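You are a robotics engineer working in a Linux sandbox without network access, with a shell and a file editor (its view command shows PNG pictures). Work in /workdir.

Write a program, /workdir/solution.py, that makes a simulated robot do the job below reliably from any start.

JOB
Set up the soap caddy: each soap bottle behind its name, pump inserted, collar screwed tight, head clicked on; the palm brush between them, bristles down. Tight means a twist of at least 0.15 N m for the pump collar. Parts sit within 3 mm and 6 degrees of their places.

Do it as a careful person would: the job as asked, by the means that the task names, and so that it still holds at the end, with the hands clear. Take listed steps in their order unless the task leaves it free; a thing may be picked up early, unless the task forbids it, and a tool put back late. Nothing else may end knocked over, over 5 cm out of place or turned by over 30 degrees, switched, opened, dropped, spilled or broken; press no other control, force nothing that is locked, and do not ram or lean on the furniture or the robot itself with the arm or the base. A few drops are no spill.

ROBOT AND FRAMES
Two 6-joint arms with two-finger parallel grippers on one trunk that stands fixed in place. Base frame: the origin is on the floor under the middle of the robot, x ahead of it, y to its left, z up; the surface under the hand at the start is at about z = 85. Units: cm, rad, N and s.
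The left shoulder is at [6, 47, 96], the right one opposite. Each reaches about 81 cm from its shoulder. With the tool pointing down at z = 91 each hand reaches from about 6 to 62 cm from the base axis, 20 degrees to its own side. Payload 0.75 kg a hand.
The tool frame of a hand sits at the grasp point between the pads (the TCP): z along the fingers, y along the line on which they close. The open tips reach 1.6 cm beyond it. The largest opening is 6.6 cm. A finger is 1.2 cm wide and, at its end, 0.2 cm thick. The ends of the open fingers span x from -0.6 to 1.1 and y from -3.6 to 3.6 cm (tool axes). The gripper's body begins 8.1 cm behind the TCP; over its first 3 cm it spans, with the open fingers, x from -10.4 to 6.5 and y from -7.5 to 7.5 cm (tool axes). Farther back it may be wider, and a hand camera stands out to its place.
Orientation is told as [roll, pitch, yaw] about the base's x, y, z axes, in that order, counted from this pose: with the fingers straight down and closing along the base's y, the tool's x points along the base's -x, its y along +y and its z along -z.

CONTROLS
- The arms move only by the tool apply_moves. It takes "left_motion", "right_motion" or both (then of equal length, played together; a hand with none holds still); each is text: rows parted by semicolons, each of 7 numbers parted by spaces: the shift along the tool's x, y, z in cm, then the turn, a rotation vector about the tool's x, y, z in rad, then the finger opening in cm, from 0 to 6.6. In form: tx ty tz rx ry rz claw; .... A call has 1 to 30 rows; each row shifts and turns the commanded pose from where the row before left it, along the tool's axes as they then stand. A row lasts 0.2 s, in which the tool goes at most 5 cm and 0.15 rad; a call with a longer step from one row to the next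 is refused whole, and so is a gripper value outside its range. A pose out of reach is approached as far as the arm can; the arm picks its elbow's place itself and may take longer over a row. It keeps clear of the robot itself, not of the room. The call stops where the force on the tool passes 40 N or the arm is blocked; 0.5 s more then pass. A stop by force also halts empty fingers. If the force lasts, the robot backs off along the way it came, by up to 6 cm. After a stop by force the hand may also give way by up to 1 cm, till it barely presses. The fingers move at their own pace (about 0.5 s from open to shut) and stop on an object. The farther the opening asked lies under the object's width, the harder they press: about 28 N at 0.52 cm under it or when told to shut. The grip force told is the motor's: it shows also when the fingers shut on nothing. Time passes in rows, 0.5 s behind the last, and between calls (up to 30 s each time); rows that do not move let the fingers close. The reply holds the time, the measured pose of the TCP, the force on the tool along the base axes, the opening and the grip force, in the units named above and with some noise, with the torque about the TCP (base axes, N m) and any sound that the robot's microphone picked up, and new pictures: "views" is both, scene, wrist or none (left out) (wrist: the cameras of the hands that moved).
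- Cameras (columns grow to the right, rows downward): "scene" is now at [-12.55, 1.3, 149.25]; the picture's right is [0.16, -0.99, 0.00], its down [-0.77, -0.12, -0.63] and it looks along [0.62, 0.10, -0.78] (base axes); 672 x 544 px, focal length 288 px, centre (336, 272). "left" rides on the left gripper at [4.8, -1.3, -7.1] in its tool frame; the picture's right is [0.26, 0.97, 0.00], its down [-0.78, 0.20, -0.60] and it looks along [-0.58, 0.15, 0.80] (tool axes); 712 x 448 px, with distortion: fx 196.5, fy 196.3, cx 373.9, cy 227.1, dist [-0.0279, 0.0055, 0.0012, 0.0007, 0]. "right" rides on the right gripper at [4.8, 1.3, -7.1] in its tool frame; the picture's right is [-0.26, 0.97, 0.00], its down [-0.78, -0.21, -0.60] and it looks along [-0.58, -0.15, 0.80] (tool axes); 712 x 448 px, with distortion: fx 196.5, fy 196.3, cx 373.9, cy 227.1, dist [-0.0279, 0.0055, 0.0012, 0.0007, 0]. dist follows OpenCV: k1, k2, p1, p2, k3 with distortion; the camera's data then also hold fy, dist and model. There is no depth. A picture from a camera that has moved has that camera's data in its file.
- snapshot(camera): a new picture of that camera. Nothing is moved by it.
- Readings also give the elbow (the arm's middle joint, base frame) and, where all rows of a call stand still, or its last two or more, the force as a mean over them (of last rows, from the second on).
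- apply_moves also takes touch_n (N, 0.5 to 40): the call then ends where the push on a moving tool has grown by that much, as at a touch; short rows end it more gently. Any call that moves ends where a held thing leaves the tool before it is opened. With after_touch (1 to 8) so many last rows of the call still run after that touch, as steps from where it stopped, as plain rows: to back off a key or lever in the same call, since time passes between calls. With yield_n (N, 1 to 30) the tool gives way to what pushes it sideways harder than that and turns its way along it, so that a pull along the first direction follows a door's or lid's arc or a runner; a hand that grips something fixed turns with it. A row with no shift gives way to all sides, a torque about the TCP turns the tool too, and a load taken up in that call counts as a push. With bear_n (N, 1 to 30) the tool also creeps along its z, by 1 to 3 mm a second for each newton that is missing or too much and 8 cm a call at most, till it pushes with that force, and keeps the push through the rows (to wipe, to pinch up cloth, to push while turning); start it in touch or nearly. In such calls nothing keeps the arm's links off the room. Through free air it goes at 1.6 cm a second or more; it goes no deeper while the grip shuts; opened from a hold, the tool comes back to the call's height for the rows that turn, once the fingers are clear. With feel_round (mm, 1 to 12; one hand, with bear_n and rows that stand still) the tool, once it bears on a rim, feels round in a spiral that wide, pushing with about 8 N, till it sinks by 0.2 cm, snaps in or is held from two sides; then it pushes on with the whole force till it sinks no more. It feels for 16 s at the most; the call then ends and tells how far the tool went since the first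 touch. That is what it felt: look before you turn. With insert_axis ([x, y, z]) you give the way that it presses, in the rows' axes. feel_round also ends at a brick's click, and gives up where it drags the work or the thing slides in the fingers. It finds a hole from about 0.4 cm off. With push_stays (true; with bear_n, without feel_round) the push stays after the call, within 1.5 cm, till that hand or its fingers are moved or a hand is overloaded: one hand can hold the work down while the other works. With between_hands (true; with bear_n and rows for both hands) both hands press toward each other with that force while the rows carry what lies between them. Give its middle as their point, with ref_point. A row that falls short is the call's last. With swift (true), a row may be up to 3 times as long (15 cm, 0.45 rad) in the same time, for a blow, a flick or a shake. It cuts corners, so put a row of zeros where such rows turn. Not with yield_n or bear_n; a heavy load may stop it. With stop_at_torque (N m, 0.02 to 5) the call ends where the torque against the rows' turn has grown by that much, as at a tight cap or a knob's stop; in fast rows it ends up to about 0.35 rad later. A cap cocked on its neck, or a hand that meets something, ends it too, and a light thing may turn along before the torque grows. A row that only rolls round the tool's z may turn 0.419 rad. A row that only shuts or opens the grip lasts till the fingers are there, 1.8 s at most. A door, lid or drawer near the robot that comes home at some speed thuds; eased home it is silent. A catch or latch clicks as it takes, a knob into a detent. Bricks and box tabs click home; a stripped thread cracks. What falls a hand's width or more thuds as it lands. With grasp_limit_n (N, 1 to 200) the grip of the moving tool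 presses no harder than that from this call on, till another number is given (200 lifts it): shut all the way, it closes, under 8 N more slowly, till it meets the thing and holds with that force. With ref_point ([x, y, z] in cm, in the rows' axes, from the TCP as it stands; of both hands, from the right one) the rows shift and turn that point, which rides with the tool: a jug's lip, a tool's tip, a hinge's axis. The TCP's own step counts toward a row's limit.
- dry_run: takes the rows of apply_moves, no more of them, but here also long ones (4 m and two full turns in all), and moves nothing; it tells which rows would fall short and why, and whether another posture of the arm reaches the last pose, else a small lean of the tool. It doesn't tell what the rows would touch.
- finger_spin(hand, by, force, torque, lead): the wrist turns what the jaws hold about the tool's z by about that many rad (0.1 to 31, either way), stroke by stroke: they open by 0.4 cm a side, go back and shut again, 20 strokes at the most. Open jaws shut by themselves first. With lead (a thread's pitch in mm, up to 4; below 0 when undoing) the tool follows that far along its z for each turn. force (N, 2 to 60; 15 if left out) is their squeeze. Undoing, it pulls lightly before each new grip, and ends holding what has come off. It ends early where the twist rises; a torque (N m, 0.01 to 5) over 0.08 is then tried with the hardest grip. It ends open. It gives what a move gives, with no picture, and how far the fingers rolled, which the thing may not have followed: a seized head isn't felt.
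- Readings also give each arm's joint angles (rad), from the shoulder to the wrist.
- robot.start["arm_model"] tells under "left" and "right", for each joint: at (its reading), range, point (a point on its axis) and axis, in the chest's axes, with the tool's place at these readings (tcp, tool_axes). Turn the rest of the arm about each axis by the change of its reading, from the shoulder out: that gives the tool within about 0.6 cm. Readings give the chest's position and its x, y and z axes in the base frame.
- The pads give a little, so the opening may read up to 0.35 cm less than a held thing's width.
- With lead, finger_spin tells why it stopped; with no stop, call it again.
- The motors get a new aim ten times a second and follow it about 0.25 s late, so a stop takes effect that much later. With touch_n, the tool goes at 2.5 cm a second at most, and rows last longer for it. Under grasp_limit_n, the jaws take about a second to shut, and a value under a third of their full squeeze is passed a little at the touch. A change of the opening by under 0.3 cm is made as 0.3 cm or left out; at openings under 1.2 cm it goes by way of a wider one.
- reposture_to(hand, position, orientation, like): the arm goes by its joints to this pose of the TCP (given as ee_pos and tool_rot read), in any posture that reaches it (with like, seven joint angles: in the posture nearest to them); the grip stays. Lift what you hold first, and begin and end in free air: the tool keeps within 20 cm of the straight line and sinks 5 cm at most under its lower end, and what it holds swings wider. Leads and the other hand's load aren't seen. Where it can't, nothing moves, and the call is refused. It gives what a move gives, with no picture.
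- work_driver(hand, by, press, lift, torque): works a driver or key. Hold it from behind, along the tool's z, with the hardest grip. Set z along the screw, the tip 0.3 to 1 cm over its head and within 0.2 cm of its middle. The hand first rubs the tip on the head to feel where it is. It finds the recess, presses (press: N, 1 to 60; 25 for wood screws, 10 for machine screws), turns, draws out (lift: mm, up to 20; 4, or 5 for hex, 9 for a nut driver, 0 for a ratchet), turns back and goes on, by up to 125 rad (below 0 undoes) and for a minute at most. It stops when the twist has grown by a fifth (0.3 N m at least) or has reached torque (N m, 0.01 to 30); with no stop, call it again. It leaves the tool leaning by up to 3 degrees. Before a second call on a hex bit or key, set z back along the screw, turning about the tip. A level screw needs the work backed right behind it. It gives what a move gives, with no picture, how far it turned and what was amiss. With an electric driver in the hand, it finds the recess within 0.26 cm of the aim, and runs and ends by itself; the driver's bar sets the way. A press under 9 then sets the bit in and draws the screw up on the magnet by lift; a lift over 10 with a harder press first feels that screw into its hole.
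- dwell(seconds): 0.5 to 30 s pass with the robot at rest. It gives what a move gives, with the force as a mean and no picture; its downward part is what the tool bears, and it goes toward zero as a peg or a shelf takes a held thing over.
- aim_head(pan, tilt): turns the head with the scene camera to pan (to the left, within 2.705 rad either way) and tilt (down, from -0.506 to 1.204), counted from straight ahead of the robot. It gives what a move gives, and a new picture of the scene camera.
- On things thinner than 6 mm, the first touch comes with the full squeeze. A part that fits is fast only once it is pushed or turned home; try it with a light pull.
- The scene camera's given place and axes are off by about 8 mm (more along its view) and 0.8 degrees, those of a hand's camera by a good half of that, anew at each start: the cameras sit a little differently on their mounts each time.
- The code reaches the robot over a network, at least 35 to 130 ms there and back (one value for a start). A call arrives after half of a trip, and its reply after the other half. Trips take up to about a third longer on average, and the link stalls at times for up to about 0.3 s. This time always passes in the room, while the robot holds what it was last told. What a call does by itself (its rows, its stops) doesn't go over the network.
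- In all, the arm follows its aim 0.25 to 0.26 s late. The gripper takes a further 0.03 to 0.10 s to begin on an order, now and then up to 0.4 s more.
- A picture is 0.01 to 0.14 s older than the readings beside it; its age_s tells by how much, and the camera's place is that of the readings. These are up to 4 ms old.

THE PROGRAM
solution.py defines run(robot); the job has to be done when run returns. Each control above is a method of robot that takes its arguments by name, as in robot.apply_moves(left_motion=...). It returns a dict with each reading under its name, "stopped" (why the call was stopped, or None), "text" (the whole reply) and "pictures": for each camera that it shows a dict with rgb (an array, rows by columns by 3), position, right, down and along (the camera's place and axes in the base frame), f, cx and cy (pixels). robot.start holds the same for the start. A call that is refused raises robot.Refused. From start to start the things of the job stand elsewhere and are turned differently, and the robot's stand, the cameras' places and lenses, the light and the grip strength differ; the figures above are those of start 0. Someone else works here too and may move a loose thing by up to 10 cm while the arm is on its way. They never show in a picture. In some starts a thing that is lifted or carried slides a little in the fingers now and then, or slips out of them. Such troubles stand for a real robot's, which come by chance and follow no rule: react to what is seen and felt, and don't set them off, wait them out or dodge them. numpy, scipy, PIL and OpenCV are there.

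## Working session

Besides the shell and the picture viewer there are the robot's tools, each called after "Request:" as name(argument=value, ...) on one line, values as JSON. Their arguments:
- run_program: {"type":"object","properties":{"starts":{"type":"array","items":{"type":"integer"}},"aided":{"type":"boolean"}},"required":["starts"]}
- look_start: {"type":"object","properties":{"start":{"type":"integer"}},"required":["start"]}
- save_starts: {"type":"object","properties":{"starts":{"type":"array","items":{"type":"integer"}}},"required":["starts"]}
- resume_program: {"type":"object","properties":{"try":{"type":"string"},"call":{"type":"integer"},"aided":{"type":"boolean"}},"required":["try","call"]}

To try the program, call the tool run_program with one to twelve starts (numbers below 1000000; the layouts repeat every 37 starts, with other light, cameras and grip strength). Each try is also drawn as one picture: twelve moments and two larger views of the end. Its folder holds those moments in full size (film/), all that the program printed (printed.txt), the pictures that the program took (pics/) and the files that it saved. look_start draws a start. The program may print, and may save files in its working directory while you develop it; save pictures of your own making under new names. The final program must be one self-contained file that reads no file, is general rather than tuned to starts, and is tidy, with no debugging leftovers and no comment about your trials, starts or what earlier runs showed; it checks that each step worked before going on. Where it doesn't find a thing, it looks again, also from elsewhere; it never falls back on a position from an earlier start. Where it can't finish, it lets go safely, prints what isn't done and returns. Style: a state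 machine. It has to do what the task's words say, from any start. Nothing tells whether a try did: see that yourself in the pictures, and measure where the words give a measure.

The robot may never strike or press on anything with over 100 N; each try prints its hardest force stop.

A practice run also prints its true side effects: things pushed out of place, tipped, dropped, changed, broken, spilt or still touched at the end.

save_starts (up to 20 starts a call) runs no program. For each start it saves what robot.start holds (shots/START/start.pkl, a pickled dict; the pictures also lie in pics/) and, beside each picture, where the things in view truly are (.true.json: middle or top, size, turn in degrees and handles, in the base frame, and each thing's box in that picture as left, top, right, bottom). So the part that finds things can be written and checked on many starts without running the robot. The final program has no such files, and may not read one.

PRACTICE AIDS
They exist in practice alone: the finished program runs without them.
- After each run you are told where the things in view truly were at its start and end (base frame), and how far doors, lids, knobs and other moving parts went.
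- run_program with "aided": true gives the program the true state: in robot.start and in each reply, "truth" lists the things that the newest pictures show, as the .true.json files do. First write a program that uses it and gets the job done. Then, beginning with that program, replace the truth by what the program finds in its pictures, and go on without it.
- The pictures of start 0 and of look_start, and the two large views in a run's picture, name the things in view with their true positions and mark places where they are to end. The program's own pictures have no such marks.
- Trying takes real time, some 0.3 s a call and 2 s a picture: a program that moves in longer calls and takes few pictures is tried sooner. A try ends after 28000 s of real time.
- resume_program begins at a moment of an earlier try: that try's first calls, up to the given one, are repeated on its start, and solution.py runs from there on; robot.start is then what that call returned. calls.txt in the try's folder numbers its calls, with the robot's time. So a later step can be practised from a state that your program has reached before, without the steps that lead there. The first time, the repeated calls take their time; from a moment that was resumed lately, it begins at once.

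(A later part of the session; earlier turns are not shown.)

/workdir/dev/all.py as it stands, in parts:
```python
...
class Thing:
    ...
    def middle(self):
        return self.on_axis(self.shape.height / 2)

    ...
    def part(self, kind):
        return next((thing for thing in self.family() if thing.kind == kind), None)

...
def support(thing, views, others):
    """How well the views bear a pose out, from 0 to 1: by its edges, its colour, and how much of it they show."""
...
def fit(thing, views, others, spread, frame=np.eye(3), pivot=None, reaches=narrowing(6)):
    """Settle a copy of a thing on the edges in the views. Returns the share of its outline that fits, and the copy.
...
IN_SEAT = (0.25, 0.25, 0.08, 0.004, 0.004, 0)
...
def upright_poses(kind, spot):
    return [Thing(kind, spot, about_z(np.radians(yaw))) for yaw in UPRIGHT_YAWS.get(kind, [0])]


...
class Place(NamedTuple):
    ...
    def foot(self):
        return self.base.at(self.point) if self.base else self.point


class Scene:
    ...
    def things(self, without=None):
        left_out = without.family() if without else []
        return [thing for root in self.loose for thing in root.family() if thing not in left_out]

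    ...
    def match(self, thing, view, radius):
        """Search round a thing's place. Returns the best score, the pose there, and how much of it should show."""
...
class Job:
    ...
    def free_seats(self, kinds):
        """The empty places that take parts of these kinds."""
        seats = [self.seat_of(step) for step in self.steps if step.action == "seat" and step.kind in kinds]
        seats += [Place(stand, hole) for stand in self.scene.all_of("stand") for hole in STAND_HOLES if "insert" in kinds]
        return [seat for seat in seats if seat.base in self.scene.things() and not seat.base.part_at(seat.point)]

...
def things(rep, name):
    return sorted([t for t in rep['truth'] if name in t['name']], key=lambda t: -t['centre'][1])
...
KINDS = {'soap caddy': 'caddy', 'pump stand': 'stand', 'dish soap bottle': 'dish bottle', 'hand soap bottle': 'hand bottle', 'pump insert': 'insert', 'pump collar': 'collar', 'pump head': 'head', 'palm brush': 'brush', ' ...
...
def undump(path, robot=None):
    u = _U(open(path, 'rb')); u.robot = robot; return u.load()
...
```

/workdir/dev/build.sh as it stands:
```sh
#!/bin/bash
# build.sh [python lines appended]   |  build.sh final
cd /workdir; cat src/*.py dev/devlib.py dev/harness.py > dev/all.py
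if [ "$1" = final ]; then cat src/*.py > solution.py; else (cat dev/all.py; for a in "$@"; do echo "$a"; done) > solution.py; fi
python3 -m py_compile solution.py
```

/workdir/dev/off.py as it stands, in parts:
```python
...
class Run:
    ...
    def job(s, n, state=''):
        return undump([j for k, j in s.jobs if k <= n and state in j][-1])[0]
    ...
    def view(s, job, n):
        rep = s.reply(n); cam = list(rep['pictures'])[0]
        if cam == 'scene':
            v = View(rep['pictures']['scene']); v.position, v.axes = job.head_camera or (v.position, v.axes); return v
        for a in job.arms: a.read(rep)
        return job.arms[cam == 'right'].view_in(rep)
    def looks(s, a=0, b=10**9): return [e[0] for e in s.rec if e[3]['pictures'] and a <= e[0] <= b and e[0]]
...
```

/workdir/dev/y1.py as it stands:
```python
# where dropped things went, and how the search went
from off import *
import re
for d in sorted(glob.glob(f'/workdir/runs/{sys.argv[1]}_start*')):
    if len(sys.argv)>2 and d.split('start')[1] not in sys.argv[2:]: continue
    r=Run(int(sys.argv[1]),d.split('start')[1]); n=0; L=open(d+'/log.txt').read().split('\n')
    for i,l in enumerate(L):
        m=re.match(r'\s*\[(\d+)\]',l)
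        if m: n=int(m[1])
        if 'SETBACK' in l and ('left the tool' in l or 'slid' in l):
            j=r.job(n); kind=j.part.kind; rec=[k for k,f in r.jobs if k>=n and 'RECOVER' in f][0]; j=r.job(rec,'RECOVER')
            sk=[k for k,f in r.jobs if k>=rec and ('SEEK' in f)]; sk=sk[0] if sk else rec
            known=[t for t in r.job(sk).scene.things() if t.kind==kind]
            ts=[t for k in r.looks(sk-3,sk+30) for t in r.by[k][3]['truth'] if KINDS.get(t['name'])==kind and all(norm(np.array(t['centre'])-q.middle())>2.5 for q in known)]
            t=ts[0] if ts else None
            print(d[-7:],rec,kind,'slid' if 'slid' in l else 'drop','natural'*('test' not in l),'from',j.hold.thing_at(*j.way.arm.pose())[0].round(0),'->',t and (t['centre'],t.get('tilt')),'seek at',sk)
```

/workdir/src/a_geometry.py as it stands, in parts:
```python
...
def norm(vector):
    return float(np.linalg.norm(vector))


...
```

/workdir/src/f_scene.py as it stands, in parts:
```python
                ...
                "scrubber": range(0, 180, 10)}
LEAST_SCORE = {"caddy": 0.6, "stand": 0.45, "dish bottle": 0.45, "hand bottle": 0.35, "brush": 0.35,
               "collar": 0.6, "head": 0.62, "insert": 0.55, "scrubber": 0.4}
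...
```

```bash
cd /workdir; sed -n 381,730p src/g_job.py
```

```text
        return self.begin(part, *best[1:])

    def turn_over(self, part):
        """Plan to stand a fallen part on a free spot; or else to lay it on its side there, or to bring it there as it lies."""
        near = WITHIN_REACH + [0, 0.4 * part.foot[1]]
        spots, others = self.scene.free_spots(self.overview, 5.0 + part.shape.height / 4, near)[:7], self.scene.things(part)
        stages = [STANDING] * (part.kind != "insert") + [LYING] * (abs(part.tilt() - np.pi / 2) > 0.7) + [[None]]
        for obstacles in (others, [thing for thing in others if thing.shape.height > 2.5]):
            picks = plan_picks(self.arms, part, part.entry_in(GRIPS), obstacles, 3.0)
            for tips in stages:
                options = []
                for spot, tip in product(spots, tips):
                    attitude = (lambda hold: part.axes) if tip is None else partial(Hold.tipped, angle=tip)
                    way = plan_transfer(picks, Thing(part.kind, spot), others, 2.0, lambda hold: hold.laid(attitude(hold), part.shape))
                    if way.cost < 14:
                        options.append((way.cost + 3 * (tip or 0), way, Place(None, spot, attitude(way.spun_hold()))))
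                if options:
                    return self.begin(part, *min(options, key=lambda option: option[0])[1:])
        raise Setback(f"no hand can take the {part.kind} as it lies")

    # States: seeking a part

    def seek(self):
        """Look for a missing part from above: where it was last, where the head's camera hints at it, then all over."""
        part, searched = self.scene.missing[0], []
        seats = self.free_seats(self.holes if part.kind in self.holes else [part.kind])
        hints = self.scene.guesses(part.kind, self.overview, WORK_MIDDLE, WORK_EXTENT)
        hints = [pose.middle() for _, pose in sorted(hints, key=lambda hint: -hint[0])[:3]]
        for spot in [part.middle(), *hints, *(seat.foot() for seat in seats), *product((38, 58), (0, 20, -20, 40), [0])]:
            spot = np.r_[spot[:2], COUNTER]
            if any(norm(spot - other) < 5 for other in searched):
                continue
            searched.append(spot)
            score, pose = self.look_down(part, spot, 12.0, 18.0, seats)
            if score > HOPEFUL:
                score, pose = self.look_down(part, pose.middle() - UP, 2.5, 10 + 0.6 * part.shape.height, seats)
                if score > CONVINCING:
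                    self.scene.regain(part, pose, seats)
                    return State.CHOOSE
        self.scene.missing.remove(part)
        self.setbacks[self.step] += 2
        raise Setback(f"no {part.kind} is in sight")

    def look_down(self, part, spot, extent, height, seats):
        """Look round a spot from several sides. Returns how likely the part's likeliest pose is, and that pose."""
        rings = (1.0, 0.7 * extent + part.shape.height / 3, np.arange(12.0)), (part.shape.height, 2.0, np.arange(6.0))
        marks, views = spot + np.vstack([circle(*ring) for ring in rings]), []
        for arm in sorted(self.arms, key=lambda arm: norm(arm.shoulder - spot)):
            postures, _ = lookouts(arm, marks, self.scene.things(), spot[2] + height, self.setbacks[self.step])
            if len(postures) and len(views) < 3:
                self.park(arm.partner)
                for posture in spread_out(arm, postures, spot, 4):
                    with suppress(Setback):
                        self.go(arm, posture)
                        views.append(arm.look())
        return self.scene.identify(part, views, spot, extent, seats) if len(views) > 1 else (0.0, part)

    # States: moving a part

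    def pick(self):
        if not self.grasp(self.part):
            return State.CHOOSE
        self.take_up(self.way.arm, self.part)
        return State.CARRY

    def grasp(self, part):
        """Close the fingers on a part. Returns False if it has moved so far that a new plan is needed."""
        arm, way, grip = self.way.arm, self.way, self.way.hold.grip
        planned_point, planned_axes = way.tool_on(part)
        self.park(arm.partner)
        arm.opening = grip.opening
        views = self.watch(arm, part, *way.tool_on(part, 5.0))
        for back in (BACK_OFF, 3.0):
            if not views:
                self.lose_sight_of(part)
            point, axes = way.tool_on(part)
            if norm(point - planned_point) > 2.5 or norm(turn_vector(axes @ planned_axes.T)) > 0.35:
                return False
            if back == BACK_OFF:
                self.go(arm, arm.postures(*way.tool_on(part, back)))
            else:
                arm.follow(arm.line(*way.tool_on(part, back), step=1.5))
                views = views if self.scene.locate(part, views + [arm.look()]) else None
        if not views:
            self.lose_sight_of(part)
        if norm(way.tool_on(part)[0] - point) > 1.0:
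            self.back_away(arm, way.away)
            return False
        point, axes = way.tool_on(part)
        arm.follow(arm.line(point, axes), rest=1)
        arm.settle(point, axes, 0.18, 0.2, 3)
        arm.grip(0)
        if abs(arm.gap - grip.width) > 0.6 or arm.gap < SHUT:
            raise Setback(f"the fingers did not close on the {part.kind}")
        return True

    def lose_sight_of(self, part):
        if self.scene.lineage(part)[0].kind != "caddy":
            self.scene.lose(part)
        raise Setback(f"the {part.kind} is not where it was seen")

    def take_up(self, arm, part):
        """Note how the fingers hold the part, and lift it clear."""
        view, rise, grip = arm.look(), self.rise_of(part), self.way.hold.grip
        point, axes = arm.pose()
        centred = part.moved(axes[:, 1] * ((point - part.on_axis(grip.height)) @ axes[:, 1] + grip.pad[1]))
        spread = (0.1, 0.1, 0.1, 0.06, 0.01, 0.06) if part.fallen else (0.04, 0.06, 0.04, 0.01, 0.01, 0.05)
        _, pose = fit(centred, [view], self.scene.others(part), spread, axes, grip.height, narrowing(9))
        part.place(pose.foot, pose.axes)
        self.scene.remove(part)
        self.scene.held, self.hold = part, Hold(grip, part.local(point), part.axes.T @ axes)
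        self.likeness = traced(part, view)
        arm.follow(arm.line(point + rise * (part.axes[:, 2] if part.fallen and part.tilt() < STEEP else UP), axes))

    def carry(self):
        arm, part, depth = self.way.arm, self.part, self.entry_depth()
        way = plan_approach(arm, self.goal(), self.final_hold(), self.scene.things(), depth + 1.5, False)
        if np.isinf(way.cost) or not self.likeness or (self.place.base and self.place.base.unseen >= MOST_MISSES):
            return self.put_down()
        self.way = way
        if self.place.base:
            point, axes = way.tool_on(self.goal())
            if not self.watch(arm, self.place.base, point + (depth + 2.0) * UP, axes):
                raise Setback(f"the seat of the {part.kind} is not where it was seen")
            if norm(way.tool_on(self.goal())[0] - point) > 2.0:
                return State.CARRY
        return State.GAUGE if self.place.base and part.fallen else State.SEAT

    def gauge(self):
        """Measure from the side, with the other hand's camera, how a part that was taken up lying hangs in the fingers."""
        arm, other, part, pivot = self.way.arm, self.way.arm.partner, self.part, self.hold.grip.height
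        views, (point, axes), others = [arm.look()], arm.pose(), self.scene.things()
        part.place(*self.hold.thing_at(point, axes))
        postures, shares = lookouts(other, part.at(part.shape.skin[::8]), others + [part], point[2] - 6, self.setbacks[self.step])
        if len(postures):
            sights = unit(other.camera_pose(postures)[0] - part.middle())
            self.go(other, postures[np.argmax(shares * np.abs(sights @ axes[:, 1]))])
            views.append(other.look())
            self.park(other)
            starts = [part.moved(rotation=turn(swing * axes[:, 1]), pivot=pivot) for swing in np.arange(-0.5, 0.51, 0.1)]
            poses = [fit(start, views, others, SWUNG, axes, pivot, narrowing(9))[1] for start in starts]
            score, pose = max(((support(pose, views[1:], others), pose) for pose in poses), key=first_item)
            if score > HOPEFUL:
                part.place(pose.foot, pose.axes)
                self.hold, self.likeness = Hold(self.hold.grip, part.local(point), part.axes.T @ axes), traced(part, views[0])
        part.fallen = False
        return State.CARRY

    def put_down(self):
        """Choose a free spot for the part in the hand."""
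        arm, part = self.way.arm, self.part
        spots = self.scene.free_spots(self.overview, part.shape.radius + 2.0, WITHIN_REACH + [0, 12 * arm.side])[:20]
        for most, tip, spot in product((5, 14), STANDING * (part.kind != "insert") + LYING, spots):
            self.place = Place(None, spot, self.hold.tipped(tip))
            way = plan_approach(arm, self.goal(), self.final_hold(), self.scene.things(), self.entry_depth() + 2.0, False)
            if way.cost < most + 9 * (tip == 0):
                self.way = way
                return State.SEAT
        raise Setback(f"there is no place for the {part.kind}")

    def seat(self):
        arm, part, base, depth = self.way.arm, self.part, self.place.base, self.entry_depth()
        precision, slack = SEATING.get(part.kind, LOOSE_FIT) if base else (0.2, 1.5 + depth)
        nudges = np.r_[0, 0, [1.7] * 4, 3.0, 3.0][:, None] * precision * circle(0, 1, 2.4 * np.arange(8))
        point, axes = self.way.tool_on(self.goal())
        self.go(arm, arm.postures(point + (depth + 2.0) * UP, axes))
        for nudge in nudges:
            view = self.look(arm)
            if base:
                self.scene.refine(base, view)
            point, axes = self.way._replace(hold=self.final_hold()).tool_on(self.goal())
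            point = point + nudge
            over = point + (min(depth, 2.8 if part.kind == "collar" else depth) + 0.6) * UP
            arm.follow(arm.line(point + (depth + 0.8) * UP, axes), rest=1)
            arm.follow(arm.line(over, axes), rest=1)
            arm.settle(over, axes, precision, 0.35, 6)
            arm.heard = ""
            if self.lower(arm, point, axes) < slack:
                part.fast = bool(base) and part.kind == "head" and self.press(arm)
                return State.LET_GO
            arm.relax()
            arm.follow(arm.line(point + (depth + 1.5) * UP, axes))
        if not base:
            raise Setback(f"the {part.kind} cannot be put down")
        self.setbacks[self.step] += 1
        return self.put_down()

    def let_go(self):
        arm, part, (base, point, attitude) = self.way.arm, self.part, self.place
        arm.relax()
        part.place(*self.hold.thing_at(*arm.pose()))
        arm.grip(self.hold.grip.opening)
        if not base and (part.fallen or attitude[2, 2] < 1 or not self.likeness):
            self.setbacks[self.step] += 1
            self.scene.lose(part)
            self.back_away(arm, self.way.away, BACK_OFF)
            return State.SURVEY
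        self.scene.held, part.set_aside = None, part.kind != self.step.kind
        if base:
            base.take(part, point)
        else:
            part.straighten(point)
            self.scene.loose.append(part)
        score, rise = self.inspect(arm, part)
        if base and (score < 0.22 or rise > 1.3):
            self.scene.lose(part)
            raise Setback(f"the {part.kind} does not sit in its place")
        return State.SURVEY

    def inspect(self, arm, part):
        """Draw the hand back from a part. Returns how well the part shows, and how far it stands above its place."""
        self.back_away(arm, self.way.away, 3.0)
        view, others = arm.look(), self.scene.others(part)
        _, pose = max((fit(part.moved(rise * UP), [view], others, (0.15, 0.15, 0.2, 0.02, 0.02, 0.05)) for rise in (0, 0.6, 1.5)),
                          key=lambda result: result[0] - 0.1 * abs(result[1].foot[2] - part.foot[2]))
        self.back_away(arm, self.way.away, BACK_OFF - 3.0)
        return support(pose, [view], others), pose.foot[2] - part.foot[2]

    # States: making parts fast

    def brace(self):
        if np.isinf(self.twist.cost):
            raise Setback("the hands cannot both reach the bottle")
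        bottle, way = self.scene.one(self.step.bottle), self.twist.brace
        arm, turner = way.arm, self.twist.turner
        planned = bottle.middle()
        arm.opening, turner.arm.opening = OPEN, COLLAR_GRIP.opening
        self.go(arm, arm.postures(*way.tool_on(Thing(bottle.kind, bottle.foot), 7.0)))
        if not self.scene.locate(bottle, [arm.look()]):
            raise Setback("the bottle is not where it was seen")
        if norm(bottle.middle() - planned) > 2.0:
            return State.SURVEY
        point, axes = way.tool_on(Thing(bottle.kind, bottle.foot))
        arm.follow(arm.line(point, axes), rest=1)
        arm.settle(point, axes, 0.15, 0.3, 3)
        arm.grip(0)
        if abs(arm.gap - BOTTLE_GRIP.width) > 0.6:
            raise Setback("the fingers did not close on the bottle")
        arm.follow(arm.joints[None], rest=1, push=6.0)
        self.go(turner.arm, turner.arm.postures(*turner.tool_on(collar_on(bottle), 6.0)))
        view = turner.arm.look()
        for thing in (bottle, bottle.part("insert")):
            self.scene.refine(thing, view)
        return State.SCREW

    def take_collar(self, way, collar):
        """Close the fingers on a collar, higher up if they catch the bottle, and lower if they miss."""
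        for _ in range(3):
            way.arm.settle(*way.tool_on(collar), 0.2, 0.2, 3)
            way.arm.grip(0)
            excess = way.arm.gap - COLLAR_GRIP.width
            if abs(excess) < 0.4:
                return
            way.arm.grip(COLLAR_GRIP.opening)
            collar.place(collar.foot + 0.3 * np.sign(excess) * UP, collar.axes)
        raise Setback("the fingers did not close on the collar")

    def screw(self):
        _, brace, turner, last_spin = self.twist
        arm, bottle, collar = turner.arm, self.scene.one(self.step.bottle), self.seated(self.step)
        home = collar_on(bottle, 0.5)
        spins, pitch = np.linspace(turner.spin, last_spin, int((turner.spin - last_spin) / 0.07) + 2, retstep=True)
        arm.follow(arm.line(*turner.tool_on(home)), rest=1)
        most = max(collar.turned, THREAD_TURN) + 1.5 * np.pi
        while not collar.fast and collar.turned < most:
            self.take_collar(turner, home)
            stroke, done = arm.solve(*turner.hold.spun(spins).tool_on(home), arm.joints), 1
            arm.anchor()
            while done < len(stroke) and not collar.fast:
                rows = stroke[done:done + max(3, int((collar.turned - 0.93 * THREAD_TURN) / pitch))]
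                arm.follow(rows, rest=2, touching=True, push=4.0)
                done, collar.turned = done + len(rows), collar.turned - len(rows) * pitch
                collar.fast = (arm.torque[2] - brace.arm.torque[2]) / 2 > TWIST_WANTED
            arm.relax()
            arm.grip(COLLAR_GRIP.opening)
            if not collar.fast:
                arm.follow(stroke[-2::-1][len(stroke) % 2::2], rest=1)
        self.back_away(arm, -arm.pose()[1][:, 2])
        self.park(arm)
        brace.arm.relax()
        brace.arm.grip(OPEN)
        self.back_away(brace.arm, brace.away, 7.0)
        if not collar.fast:
            raise Setback("the collar does not get tight")
        bottle.part("insert").take(collar, (SEAT_HEIGHT["collar"] - THREAD_TRAVEL) * UP)
        return State.SURVEY

    def click(self):
        """Take hold of a head that sits on its stem without having clicked, and press it home."""
        head, grip, (insert, seat, _) = self.seated(self.step), GRIPS["head"][0], self.seat_of(self.step)
        insert.take(head, seat + CLICK_TRAVEL * UP)
        self.way = min((plan_approach(arm, head, grip.hold(lean), self.scene.things(head), 1.0, True)
                        for arm, lean in product(self.arms, LEANS[:5])), key=lambda way: way.cost)
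        if np.isinf(self.way.cost):
            raise Setback("no hand can reach the head")
        if not self.grasp(head):
            return State.CHOOSE
        arm = self.way.arm
        arm.heard = ""
        head.fast = self.press(arm)
        arm.relax()
        arm.grip(grip.opening)
        insert.take(head, seat)
        score, rise = self.inspect(arm, head)
        head.fast = head.fast or (score > CONVINCING and rise < CLICK_TRAVEL / 2)
        if not head.fast:
            raise Setback("the head does not click on")
        return State.SURVEY

    # States: ending

    def free_hand(self, arm):
        if arm.opening == 0 and not len(self.load_of(arm)):
            arm.relax()
            arm.grip(min(OPEN, arm.gap + 2.5))
            self.back_away(arm, -arm.pose()[1][:, 2], 5.0)

    def recover(self):
        """Free the hands, but keep hold of a part that is being carried."""
        if self.scene.held and self.way.arm.gap < SHUT:
            self.part.place(*self.hold.thing_at(*self.way.arm.pose()))
            self.scene.lose(self.part)
        for arm in self.arms:
            self.free_hand(arm)
        return State.SURVEY if self.steps else State.FIND_CADDY

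    def finish(self):
        """Set down what is still held, clear the hands, and tell what is left undone."""
        with suppress(Setback, self.robot.Refused):
            if self.scene.held:
                self.put_down()
                self.seat()
                self.let_go()
        for arm in self.arms:
            with suppress(Setback, self.robot.Refused):
                self.free_hand(arm)
                self.park(arm)
        for step in self.steps or ["set up the caddy"]:
            if not self.steps or not self.is_done(step):
                print(f"Not done: {step}")
        return State.DONE


def run(robot):
    Job(robot).run()
```

```bash
cd /workdir; cat dev/harness.py dev/inject.py dev/off.py dev/res.sh; python3 dev/y1.py 031 | cut -c1-220 | head -80
```

```text
# ---- development harness
import io, os, traceback, zlib
class _P(pickle.Pickler):
    def persistent_id(s, o):
        if isinstance(o, Rec): return ('robot',)
        if isinstance(o, Shape): return ('shape', next(k for k, v in SHAPES.items() if v is o))
        if isinstance(o, type) and globals().get(o.__name__) is o and o.__module__ == View.__module__: return ('class', o.__name__)
class _U(pickle.Unpickler):
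    def persistent_load(s, k):
        return s.robot if k[0] == 'robot' else SHAPES[k[1]] if k[0] == 'shape' else globals()[k[1]]
def _vget(s):
    d = {k: v for k, v in s.__dict__.items() if k not in ('colour', 'channels', 'rgb', 'free')}
    d['_png'] = cv2.imencode('.jpg', s.rgb, [1, 97])[1]; d['_free'] = cv2.imencode('.png', np.uint8(s.free))[1]; return d
def _vset(s, d):
    s.rgb = cv2.imdecode(d.pop('_png'), 1); s.free = np.float32(cv2.imdecode(d.pop('_free'), 0)); s.__dict__.update(d)
    s.colour = cv2.GaussianBlur(s.rgb * d.get('gain', np.float32(1)), (0, 0), 0.7); s.channels = {}
View.__getstate__, View.__setstate__ = _vget, _vset
Arm.whites = None
def _aset(s, d): s.__dict__.update({'whites': [], **d})
Arm.__setstate__ = _aset
Arm.__getstate__ = lambda s: {k: v for k, v in s.__dict__.items() if k != 'reply'}
def dump(o, path):
    with open(path, 'wb') as f: _P(f).dump(o)
def undump(path, robot=None):
    u = _U(open(path, 'rb')); u.robot = robot; return u.load()
def true_foot(t):
    k = KINDS[t['name']]; c = np.array(t['centre'], float)
    if k == 'head': a = np.radians(t['yaw'] - 90); c = c - 1.2 * np.array([np.cos(a), np.sin(a), 0])
    return np.r_[c[:2], t['foot_top_z'][0]]
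def versus(rep, th):
    ts = [t for t in rep.get('truth') or [] if KINDS.get(t['name']) == th.kind]
    if not ts: return ''
    t = min(ts, key=lambda t: norm(true_foot(t) - th.foot)); e = np.r_[(th.middle() - true_foot(t))[:2], th.foot[2] - true_foot(t)[2]] * 10
    if norm(e) > 130: return f'{th.kind}:?'
    yaw = ''
    if th.kind in ('caddy', 'stand', 'head'):
        p = 360 if th.kind == 'head' else 180
        yaw = ' y%.0f' % ((np.degrees(np.arctan2(th.axes[1, 0], th.axes[0, 0])) - t['yaw'] + (90 if th.kind == 'head' else 0) + p / 2) % p - p / 2)
    return f"{th.kind}:{e[0]:.1f},{e[1]:.1f},{e[2]:.1f}{yaw}" + (f" t{t.get('tilt')}" if (t.get('tilt') or 0) > 1.5 else '')
def spy(owner, name, after):
    old = getattr(owner, name) if isinstance(owner, type) else owner[name]
    def new(*a, **k):
        r = old(*a, **k); after(r, *a, **k); return r
    setattr(owner, name, new) if isinstance(owner, type) else owner.__setitem__(name, new)
R = None
def say(*a): log(f'  [{R.n if R else 0}]', *a)
def install(robot):
    global R
    R = robot
    spy(Scene, 'locate', lambda r, s, th, views: say('locate', r, len(views), *[versus(R.seen, t) for t in s.lineage(th)]))
    spy(Scene, 'refine', lambda r, s, th, v: say('refine', versus(R.seen, th)))
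    spy(Scene, 'take_stock', lambda r, s, v: say('stock', *[versus(R.seen, t) for t in s.things()]))
    spy(Job, 'check_hold', lambda r, j, a, v: say('hold', a.gap, bool(j.likeness), versus(R.seen, j.scene.held), 'tilt %.1f' % np.degrees(j.scene.held.tilt())))
    spy(Job, 'lower', lambda r, j, a, p, ax: say('lower', round(r, 2), 'xy', (a.pose()[0] - p)[:2], 'F', a.force))
    spy(Job, 'press', lambda r, j, a: say('press', r, 'F', a.force))
    spy(Arm, 'follow', lambda r, a, path, rest=0, touching=False, push=0: push and say('follow', a.name, a.pose()[0].round(2), 'yaw %.0f' % np.degrees(np.arctan2(*a.pose()[1][1::-1, 1])), a.gap, 'F', a.force, 'T', a.torque, a.partner.torque, a.heard))
    spy(Job, 'inspect', lambda r, j, a, p: say('inspect', np.round(r, 2), versus(R.seen, p)))
    spy(Arm, 'grip', lambda r, a, o: say('grip', a.name, o, a.gap))
    spy(globals(), 'name_evidence', lambda r, *a: say('names', round(r, 3)))
    if VERBOSE: spy(globals(), 'fit', lambda r, th, views, *a, **k: say('   fit', round(r[0], 2), len(views), versus(R.seen, r[1])))
VERBOSE = True
def run(robot):
    robot = Rec(robot); install(robot)
    resume = open('/workdir/dev/resume.txt').read().split() if RESUMING else None
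    if resume:
        job, first = undump(resume[0], robot); robot.n = int(os.path.basename(resume[0]).split('_')[1].split('.')[0])
        for a in job.arms: a.read(robot.start)
        first = State[resume[1] if len(resume) > 1 else first]
    else:
        job, first = Job(robot), None
    t0 = time.process_time()
    for st in State:
        name = st.name.lower()
        if hasattr(Job, name):
            def wrapped(self, old=getattr(Job, name), st=st):
                log(f'[{robot.n}] {st.name} {self.step or ""} t={robot.last.get("clock")} cpu={time.process_time() - t0:.0f}')
                if st.name not in ('PLAN',): dump((self, st.name), f'job_{robot.n}.{st.name}.pkl')
                if STOP(self, st): return State.DONE
                try: return old(self)
                except (Setback, robot.Refused) as e:
                    log('  SETBACK', e, [f'{f.name}:{f.lineno}' for f in traceback.extract_tb(e.__traceback__)][1:]); raise
            setattr(Job, name, wrapped)
    try: job.run(first) if first else job.run()
    except Exception: log(traceback.format_exc()); print(traceback.format_exc()[-700:])
    log(f'end [{robot.n}] t={robot.last.get("clock")} cpu={time.process_time() - t0:.0f}')
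RESUMING = False
STOP = lambda job, st: False
# dev only: let go of a carried part now and then, to exercise the recovery
_call, _take_up, INJ = Arm.call, Job.take_up, dict(count=0, at=None, left=None, job=None)
def _tu(job, arm, part):
    if INJ['at'] is None:
        INJ['rng'] = np.random.default_rng(int(abs(job.arms[0].given_mount[0][0]) * 1e7 + abs(job.robot.start['left_ee_pos'][0]) * 100 + SEED) % 100003)
        INJ['at'] = list(INJ['rng'].choice(9, DROPS, replace=False, p=np.array(WEIGHTS) / sum(WEIGHTS))); INJ['done'] = set()
    key = job.step; INJ['left'] = None
    if key not in INJ['done'] and part.kind == key.kind:
        INJ['done'].add(key); INJ['left'] = int(INJ['rng'].integers(4, 26)) + 4 * (part.kind == 'insert') if INJ['count'] in INJ['at'] else None; INJ['count'] += 1
    INJ['job'] = job; _take_up(job, arm, part)
def _c(arm, rows, **o):
    job = INJ['job']
    if INJ['left'] is not None and job.scene.held and arm is job.way.arm and arm.opening == 0:
        if INJ['left'] < len(rows) and len(rows) > 1:
            k, INJ['left'] = INJ['left'], None
            _call(arm, rows[:k] + [r.rsplit(' ', 1)[0] + ' %.1f' % min(6.6, arm.gap + 1.5) for r in rows[k:k + 2]])
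            _call(arm, ['0 0 0 0 0 0 0'] * 3); arm.forget_command()
            log('  INDUCED DROP', job.scene.held.kind, arm.pose()[0].round(1), arm.gap); raise Setback('the held thing left the tool (test)')
        INJ['left'] = max(0, INJ['left'] - len(rows))

    return _call(arm, rows, **o)
Arm.call, Job.take_up = _c, _tu
WEIGHTS = [1, 5, 1, 1, 5, 1, 2, 2, 4]
_seek, LOST = Job.seek, []
def _s(job):
    try: return _seek(job)
    except Setback as e:
        if 'in sight' in str(e): LOST.append(1)
        raise
Job.seek = _s
spy(Scene, 'identify', lambda r, s, part, views, spot, extent, seats: say('identify', part.kind, len(views), spot.round(0), extent, round(r[0], 2), r[1].middle().round(1), 'tilt %.0f' % np.degrees(r[1].tilt())))
spy(Job, 'gauge', lambda r, j: say('gauge', versus(R.seen, j.part), 'tilt %.1f' % np.degrees(j.part.tilt())))
STOP = lambda job, st: len(LOST) >= 1 or sum(job.setbacks.values()) >= 20
VERBOSE = False
import sys, glob; sys.path.insert(0, '/workdir/dev')
from all import *
import all as A
class Run:
    def __init__(s, name, start='*'):
        s.dir = glob.glob(f'/workdir/runs/{int(name):03d}_start{start}')[0]; s.rec = load_rec(s.dir); s.first = 0
        js = sorted(glob.glob(s.dir + '/job_*.pkl'), key=os.path.getmtime); s.jobs = [(int(os.path.basename(j)[4:].split('.')[0]), j) for j in js]
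        s.by = {e[0]: e for e in s.rec}
    def job(s, n, state=''):
        return undump([j for k, j in s.jobs if k <= n and state in j][-1])[0]
    def reply(s, n): return rec_reply(s.by[n])
    def view(s, job, n):
        rep = s.reply(n); cam = list(rep['pictures'])[0]
        if cam == 'scene':
            v = View(rep['pictures']['scene']); v.position, v.axes = job.head_camera or (v.position, v.axes); return v
        for a in job.arms: a.read(rep)
        return job.arms[cam == 'right'].view_in(rep)
    def looks(s, a=0, b=10**9): return [e[0] for e in s.rec if e[3]['pictures'] and a <= e[0] <= b and e[0]]
def overlay(v, things, scale=1.0, gam=.7, mask=True):
    im = (255 * (v.rgb / 255.) ** gam).astype(np.uint8)[..., ::-1].copy()
    if mask: im[v.free < .5] = im[v.free < .5] * .6 + [50, 0, 0]
    im = cv2.resize(im, None, fx=scale, fy=scale, interpolation=cv2.INTER_CUBIC if scale > 1 else cv2.INTER_AREA)
    for t in things:
        p = t.outline(v, [o for o in things if o is not t])[0]
        if not len(p): continue
        p = p[v.sees(p)] if len(p) else p
        if not len(p): continue
        for a, b in (v.project(p) + .5) * scale - .5: cv2.circle(im, (int(a * 16), int(b * 16)), 12, (0, 0, 255), -1, cv2.LINE_AA, 4)
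    return im
def trace(r, j, name, a, b, ref=np.zeros(3)):
    arm = j.arms[name == 'right']
    for n in range(a, b + 1):
        if n not in r.by or name + '_ee_pos' not in r.by[n][3]: continue
        e = r.by[n]; arm.read(e[3]); p, ax = arm.pose()
        print(n, (p - ref).round(2), 'gap', arm.gap, 'F', arm.force.round(1), 'T', arm.torque, 'q', arm.joints.round(2), 'rows', len(e[2].get(name + '_motion', '').split(';')) * (name + '_motion' in e[2]), e[3].get('heard', ''), list(e[3]['pictures']))

Thing.fallen = False
#!/bin/bash
# res.sh run call STATE [python lines]
cd /workdir; d=$(ls -d runs/$1); f=$(ls $d/job_$2.$3.pkl) || exit 1; echo /workdir/$f > dev/resume.txt; shift 3
bash dev/build.sh "RESUMING = True" "$@"; echo $d
start37 94 insert drop  from [40. -4. 95.] -> ([49.7, -5.5, 89.1], 119) seek at 99
start42 100 insert drop  from [45. -5. 99.] -> ([67.8, -4.5, 86.4], 84) seek at 105
start42 146 insert slid natural from [47.  6. 88.] -> ([36.4, 5.7, 85.9], 84) seek at 176
start42 422 insert drop  from [ 48.   0. 100.] -> ([47.7, -13.3, 85.9], 84) seek at 427
start46 302 insert drop  from [ 47.  -8. 104.] -> ([43.0, -7.6, 87.4], 108) seek at 307
start46 595 head drop  from [47. -2. 99.] -> ([38.6, 7.0, 85.9], 90) seek at 600
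start48 89 insert drop  from [ 45. -20.  99.] -> ([55.1, 4.5, 86.3], 82) seek at 94
start49 285 insert drop  from [44.  2. 97.] -> ([44.1, 1.9, 94.9], 0) seek at 290
start49 326 collar drop  from [ 44.   2. 107.] -> ([57.8, -2.7, 86.4], 0) seek at 331
start50 56 dish bottle drop  from [48.  9. 92.] -> ([45.4, 21.5, 87.6], 90) seek at 61
start50 94 dish bottle drop natural from [48. 37. 93.] -> ([46.5, 37.7, 90.8], 0) seek at 101
start51 98 insert drop  from [ 49. -17. 100.] -> ([47.9, -15.9, 94.5], 39) seek at 105
start53 93 insert drop  from [ 53.  -6. 100.] -> ([58.8, -0.9, 86.3], 81) seek at 98
start53 220 collar drop  from [44. 12. 97.] -> ([32.4, 15.2, 0.9], 180) seek at 225
start54 88 insert drop natural from [49. -8. 94.] -> ([49.6, -7.4, 91.9], 0) seek at 93
start54 198 collar drop  from [37. 19. 97.] -> ([36.8, 24.6, 85.9], 0) seek at 203
start55 334 insert drop  from [ 50. -10.  95.] -> ([54.5, -6.4, 86.0], 84) seek at 339
start55 600 head drop  from [ 54.  20. 101.] -> ([54.1, 28.9, 86.1], 0) seek at 605
start56 90 insert drop  from [ 40.  -5. 100.] -> ([34.5, -11.2, 91.9], 0) seek at 95
```

```bash
cd /workdir; sed -i 's/"caddy": 0.6, "stand": 0.45/"caddy": 0.52, "stand": 0.45/' src/f_scene.py; bash dev/build.sh; for s in 56; do echo == $s; awk '/INDUCED/{f=1} f' runs/031_start$s/log.txt | cut -c1-200 | grep -v stock | head -40; done; cat dev/y4.py dev/v1.py
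```

```text
== 56
  INDUCED DROP insert [ 40.1  -5.4 111.7] 0.0
  SETBACK the held thing left the tool (test) ['carry:1977', 'watch:1691', 'go:1614', 'travel:402', 'new:2329', 'follow:394', 'send:361', '_c:2391']
[90] RECOVER seat the insert of the dish bottle t=174.6 cpu=19
  [92] grip left 2.5 2.51
[93] SURVEY seat the insert of the dish bottle t=178.3 cpu=20
[95] CHOOSE seat the insert of the dish bottle t=None cpu=20
[95] SEEK seat the insert of the dish bottle t=None cpu=20
  [103] identify insert 4 [40. -5. 85.] 12.0 0.42 [ 35. -11.  92.] tilt 0
  [111] identify insert 4 [ 35. -11.  91.] 2.5 0.38 [ 35.1 -11.1  92. ] tilt 0
  [120] identify insert 4 [52. 59. 85.] 12.0 0.37 [53.6 69.5 85.5] tilt 90
  [128] identify insert 4 [54. 70. 85.] 2.5 0.29 [53.5 72.  86.2] tilt 84
  [137] identify insert 4 [59. 57. 85.] 12.0 0.28 [63.9 60.6 87.2] tilt 104
  [145] identify insert 4 [48. 15. 85.] 12.0 0.24 [50.5  3.5 88.6] tilt 87
  [153] identify insert 4 [37. 24. 85.] 12.0 0.21 [ 35.  -11.2  92. ] tilt 0
  [162] identify insert 4 [ 35. -11.  85.] 12.0 0.43 [ 35. -11.  92.] tilt 0
  [170] identify insert 4 [ 35. -11.  91.] 2.5 0.34 [ 35.1 -11.1  92. ] tilt 0
  [180] identify insert 4 [38.  0. 85.] 12.0 0.55 [ 34.9 -11.1  92. ] tilt 0
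  [189] identify insert 4 [ 35. -11.  91.] 2.5 0.38 [ 35.1 -11.1  92. ] tilt 0
  [200] identify insert 4 [ 38. -20.  85.] 12.0 0.32 [ 35. -11.  92.] tilt 0
  [208] identify insert 4 [ 35. -11.  91.] 2.5 0.36 [ 35.  -11.1  92. ] tilt 0
  [217] identify insert 4 [38. 40. 85.] 12.0 0.17 [26.4 46.4 85.8] tilt 83
  [227] identify insert 4 [58.  0. 85.] 12.0 0.18 [50.9  9.6 89. ] tilt 84
  [236] identify insert 4 [58. 20. 85.] 12.0 0.48 [ 35.  -11.1  92. ] tilt 0
  [245] identify insert 4 [ 35. -11.  91.] 2.5 0.32 [ 35.  -11.1  92. ] tilt 0
  [254] identify insert 4 [ 58. -20.  85.] 12.0 0.42 [ 35.  -11.1  92. ] tilt 0
  [262] identify insert 4 [ 35. -11.  91.] 2.5 0.35 [ 35.1 -11.1  92. ] tilt 0
  [271] identify insert 4 [58. 40. 85.] 12.0 0.07 [57.7 41.4 86.3] tilt 87
  SETBACK no insert is in sight ['_s:2399', 'seek:1896']
[271] RECOVER seat the insert of the dish bottle t=1095.0 cpu=629
end [271] t=1095.0 cpu=629
# replay the looks of a seek: y4.py run start call [groups]
from off import *
r=Run(int(sys.argv[1]),sys.argv[2]); a=int(sys.argv[3]); j=r.job(a,'SEEK'); part=j.scene.missing[0]
seats=j.free_seats(j.holes if part.kind in j.holes else [part.kind])
L=r.looks(a+1,a+60); spot=np.r_[part.middle()[:2],COUNTER]
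known=[t for t in j.scene.things() if t.kind==part.kind]
print([(t['centre'],t.get('tilt')) for k in L[:4] for t in r.by[k][3]['truth'] if KINDS.get(t['name'])==part.kind and all(norm(np.array(t['centre'])-q.middle())>2.5 for q in known)][:1])
for g in range(int(sys.argv[4]) if len(sys.argv)>4 else 1):
    views=[r.view(j,n) for n in L[4*g:4*g+4]]; t0=time.time()
    if g: 
        ps=np.array([v.position+v.axes[:,2]*(v.position[2]-85)/-v.axes[2,2] for v in views]); spot=np.r_[ps.mean(0)[:2],85]
    score,pose=j.scene.identify(part,views,spot,12.0,seats)
    print(L[4*g:4*g+4],spot.round(0),round(score,2),pose.middle().round(1),round(np.degrees(pose.tilt())),'%.0f s'%(time.time()-t0))
    if not g: sheet([overlay(v,j.scene.things()+[pose]) for v in views],2)
# v1.py run start looks... : pictures with the believed things
from off import *
r=Run(int(sys.argv[1]),sys.argv[2]); ims=[]
for n in map(int,sys.argv[3:]):
    j=r.job(n); v=r.view(j,n); th=j.scene.things()
    if j.scene.held and v.arm is j.way.arm: j.scene.held.place(*j.hold.thing_at(*v.arm.pose())); th+=[j.scene.held]
    im=overlay(v,th,1.0); im=cv2.resize(im,(712,448)); cv2.putText(im,str(n),(8,24),0,.8,(0,255,255),2); ims.append(im)
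sheet(ims,2)
```

```bash
cd /workdir; python3 dev/v1.py 31 56 106 107 108 109 110 111 2>&1 | tail -3; python3 - <<'E'
import sys; sys.path.insert(0,'dev')
from off import *
r=Run(31,56); print(r.looks(95,112))
j=r.job(95,'SEEK'); print([(t.kind,t.foot.round(1)) for t in j.scene.things() if t.kind in('stand','insert')])
print([(t['name'],t['centre'],t.get('yaw')) for t in r.by[r.looks(95,112)[0]][3]['truth'] if KINDS.get(t['name']) in ('stand','insert')])
E
```

```text
    rep = s.reply(n); cam = list(rep['pictures'])[0]
                            ~~~~~~~~~~~~~~~~~~~~~^^^
IndexError: list index out of range
[95, 97, 99, 101, 103, 105, 107, 109, 111]
[('stand', array([ 36.6, -13.5,  85. ])), ('insert', array([ 38.1, -15.9,  85.9]))]
[('pump insert', [34.5, -11.2, 91.9], -70.0), ('pump insert', [37.5, -15.9, 91.9], -57.0), ('pump stand', [36.0, -13.6, 89.7], -57.0)]
```

```bash
cd /workdir; python3 dev/v1.py 31 56 105 107 109 111 2>&1 | tail -3
```

```text
(no output)
```

View /workdir/dev/g.png

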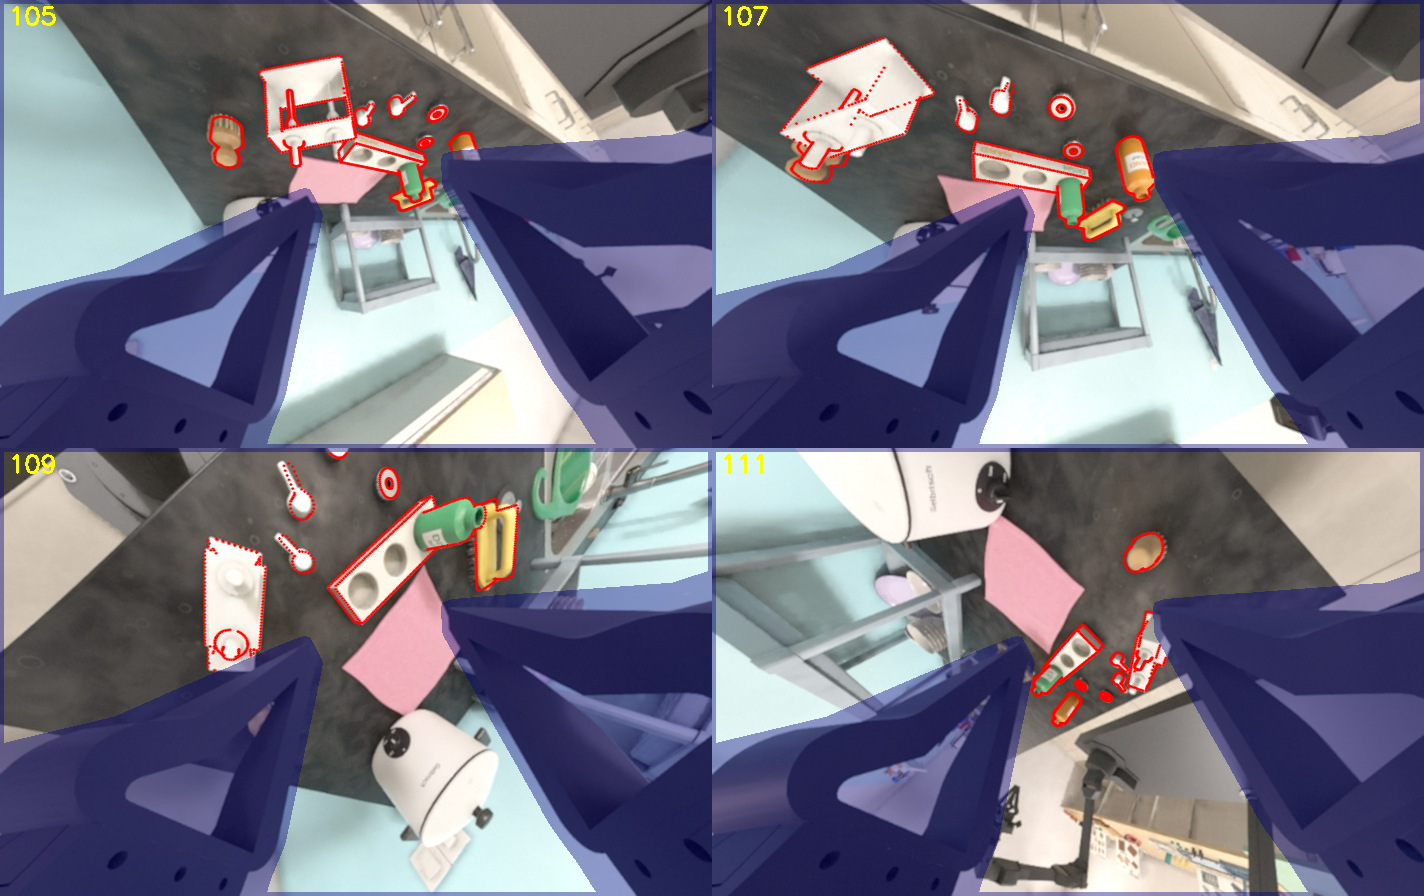

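```bash
cd /workdir; cat > dev/y6.py <<'E'
# support of the seat hypotheses (empty or not) in the looks of all seeks
from off import *
import re
for d in sorted(glob.glob('/workdir/runs/03[01]_start*')):
    name,st=re.match(r'.*/(\d+)_start(\d+)',d).groups(); r=Run(int(name),st)
    for n,p in r.jobs:
        if 'SEEK' not in p: continue
        j=undump(p)[0]; part=j.scene.missing[0]
        seats=j.free_seats(j.holes if part.kind in j.holes else [part.kind])
        end=min([k for k,q in r.jobs if k>n]+[n+40]); L=r.looks(n+1,end)
        for g in range(min(3,len(L)//4)):
            views=[r.view(j,k) for k in L[4*g:4*g+4]]; others=j.scene.things(); out=[]
            tr=[np.array(t['centre']) for k in L[4*g:4*g+4] for t in r.by[k][3]['truth'] if KINDS.get(t['name'])==part.kind]
            for seat in seats:
                best=max((support(q,views,others),k,q) for k,q in enumerate(fit(pose,views,others,IN_SEAT)[1] for pose in upright_poses(part.kind,seat.foot())))
                true=any(norm(t-best[2].middle())<2 for t in tr)
                out.append(f"{seat.base.kind}:{best[0]:.2f}{'*' if true else ''}")
            print(name,st,n,part.kind,g,*out,flush=True)
E
timeout 560 python3 dev/y6.py 2>&1 | tail -70
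```

```text
030 9 567 insert 2 hand bottle:0.03 stand:-0.01 stand:0.05
030 9 701 insert 0 hand bottle:0.06 stand:-0.02 stand:0.05
030 9 701 insert 1 hand bottle:0.00 stand:0.00 stand:0.00
030 9 701 insert 2 hand bottle:0.00 stand:0.00 stand:0.00
030 9 835 insert 0 hand bottle:0.08 stand:0.01 stand:0.08
030 9 835 insert 1 hand bottle:0.00 stand:0.00 stand:0.00
030 9 835 insert 2 hand bottle:0.00 stand:0.00 stand:0.00
030 9 1075 brush 0 caddy:0.00
030 9 1075 brush 1 caddy:0.00
030 9 1116 brush 0 caddy:0.00
030 9 1116 brush 1 caddy:-0.00
030 9 1185 brush 0 caddy:0.01
030 9 1185 brush 1 caddy:0.00
031 37 99 insert 0 dish bottle:0.00 hand bottle:-0.00 stand:0.00
031 37 99 insert 1 dish bottle:0.03 hand bottle:0.01 stand:0.02
031 37 99 insert 2 dish bottle:0.00 hand bottle:0.00 stand:0.00
031 42 105 insert 0 hand bottle:-0.01 dish bottle:0.00 stand:0.05
031 42 105 insert 1 hand bottle:0.00 dish bottle:-0.01 stand:0.03
031 42 105 insert 2 hand bottle:0.00 dish bottle:0.00 stand:0.08
031 42 176 insert 0 hand bottle:0.08 dish bottle:0.00 stand:0.04
031 42 176 insert 1 hand bottle:0.01 dish bottle:0.00 stand:0.15
031 42 427 insert 0 dish bottle:0.06 stand:0.09 stand:0.02
031 42 427 insert 1 dish bottle:0.00 stand:0.01 stand:0.02
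031 42 500 collar 0 insert:0.02
031 42 500 collar 1 insert:-0.06
031 46 307 insert 0 hand bottle:0.00 stand:0.13 stand:0.11
031 46 307 insert 1 hand bottle:0.01 stand:-0.01 stand:-0.02
031 46 352 insert 0 hand bottle:0.02 stand:0.03 stand:-0.01
031 46 352 insert 1 hand bottle:0.00 stand:0.00 stand:0.04
031 46 600 head 0 insert:0.02 insert:0.15
031 46 600 head 1 insert:0.11 insert:0.05
031 46 641 head 0 insert:0.05 insert:0.00
031 46 641 head 1 insert:0.01 insert:0.00
031 46 679 head 0 insert:0.08 insert:0.00
031 46 679 head 1 insert:-0.01 insert:0.02
031 48 94 insert 0 dish bottle:-0.00 hand bottle:-0.01 stand:0.02
031 48 94 insert 1 dish bottle:0.00 hand bottle:0.00 stand:0.06
031 48 94 insert 2 dish bottle:0.03 hand bottle:0.01 stand:-0.00
031 49 290 insert 0 hand bottle:0.62* stand:0.07 stand:0.00
031 49 290 insert 1 hand bottle:0.61* stand:-0.04 stand:0.01
031 49 331 collar 0 insert:0.06
031 49 331 collar 1 insert:-0.00
031 49 331 collar 2 insert:0.00
031 50 61 dish bottle 0 caddy:0.00 caddy:0.00 caddy:-0.00
031 50 61 dish bottle 1 caddy:0.00 caddy:0.00 caddy:0.00
031 50 101 dish bottle 0 caddy:-0.00 caddy:0.00 caddy:-0.00
031 50 101 dish bottle 1 caddy:0.00 caddy:0.00 caddy:-0.00
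031 51 105 insert 0 dish bottle:0.00 hand bottle:0.00 stand:0.13
031 51 105 insert 1 dish bottle:0.00 hand bottle:0.01 stand:0.07
031 51 105 insert 2 dish bottle:0.03 hand bottle:0.00 stand:0.00
031 51 263 collar 0 insert:0.06
031 51 263 collar 1 insert:-0.01
031 53 98 insert 0 dish bottle:0.00 hand bottle:0.00 stand:0.00
031 53 98 insert 1 dish bottle:0.03 hand bottle:0.04 stand:0.01
031 53 140 insert 0 dish bottle:0.00 hand bottle:0.01 stand:0.02
031 53 140 insert 1 dish bottle:0.00 hand bottle:-0.01 stand:0.02
031 53 225 collar 0 insert:0.08
031 53 225 collar 1 insert:-0.04
031 53 225 collar 2 insert:0.00
031 54 93 insert 0 dish bottle:-0.01 hand bottle:0.02 stand:0.47*
031 54 93 insert 1 dish bottle:-0.00 hand bottle:0.02 stand:0.37*
031 54 203 collar 0 insert:0.06
031 54 203 collar 1 insert:0.00
031 55 339 insert 0 hand bottle:-0.00 stand:-0.02 stand:0.04
031 55 339 insert 1 hand bottle:0.05 stand:0.04 stand:-0.00
031 55 605 head 0 insert:0.06 insert:0.01
031 55 605 head 1 insert:0.08 insert:0.01
031 56 95 insert 0 dish bottle:-0.03 hand bottle:0.01 stand:0.38*
031 56 95 insert 1 dish bottle:0.01 hand bottle:0.00 stand:0.33*
031 56 95 insert 2 dish bottle:0.00 hand bottle:0.00 stand:0.00*
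```

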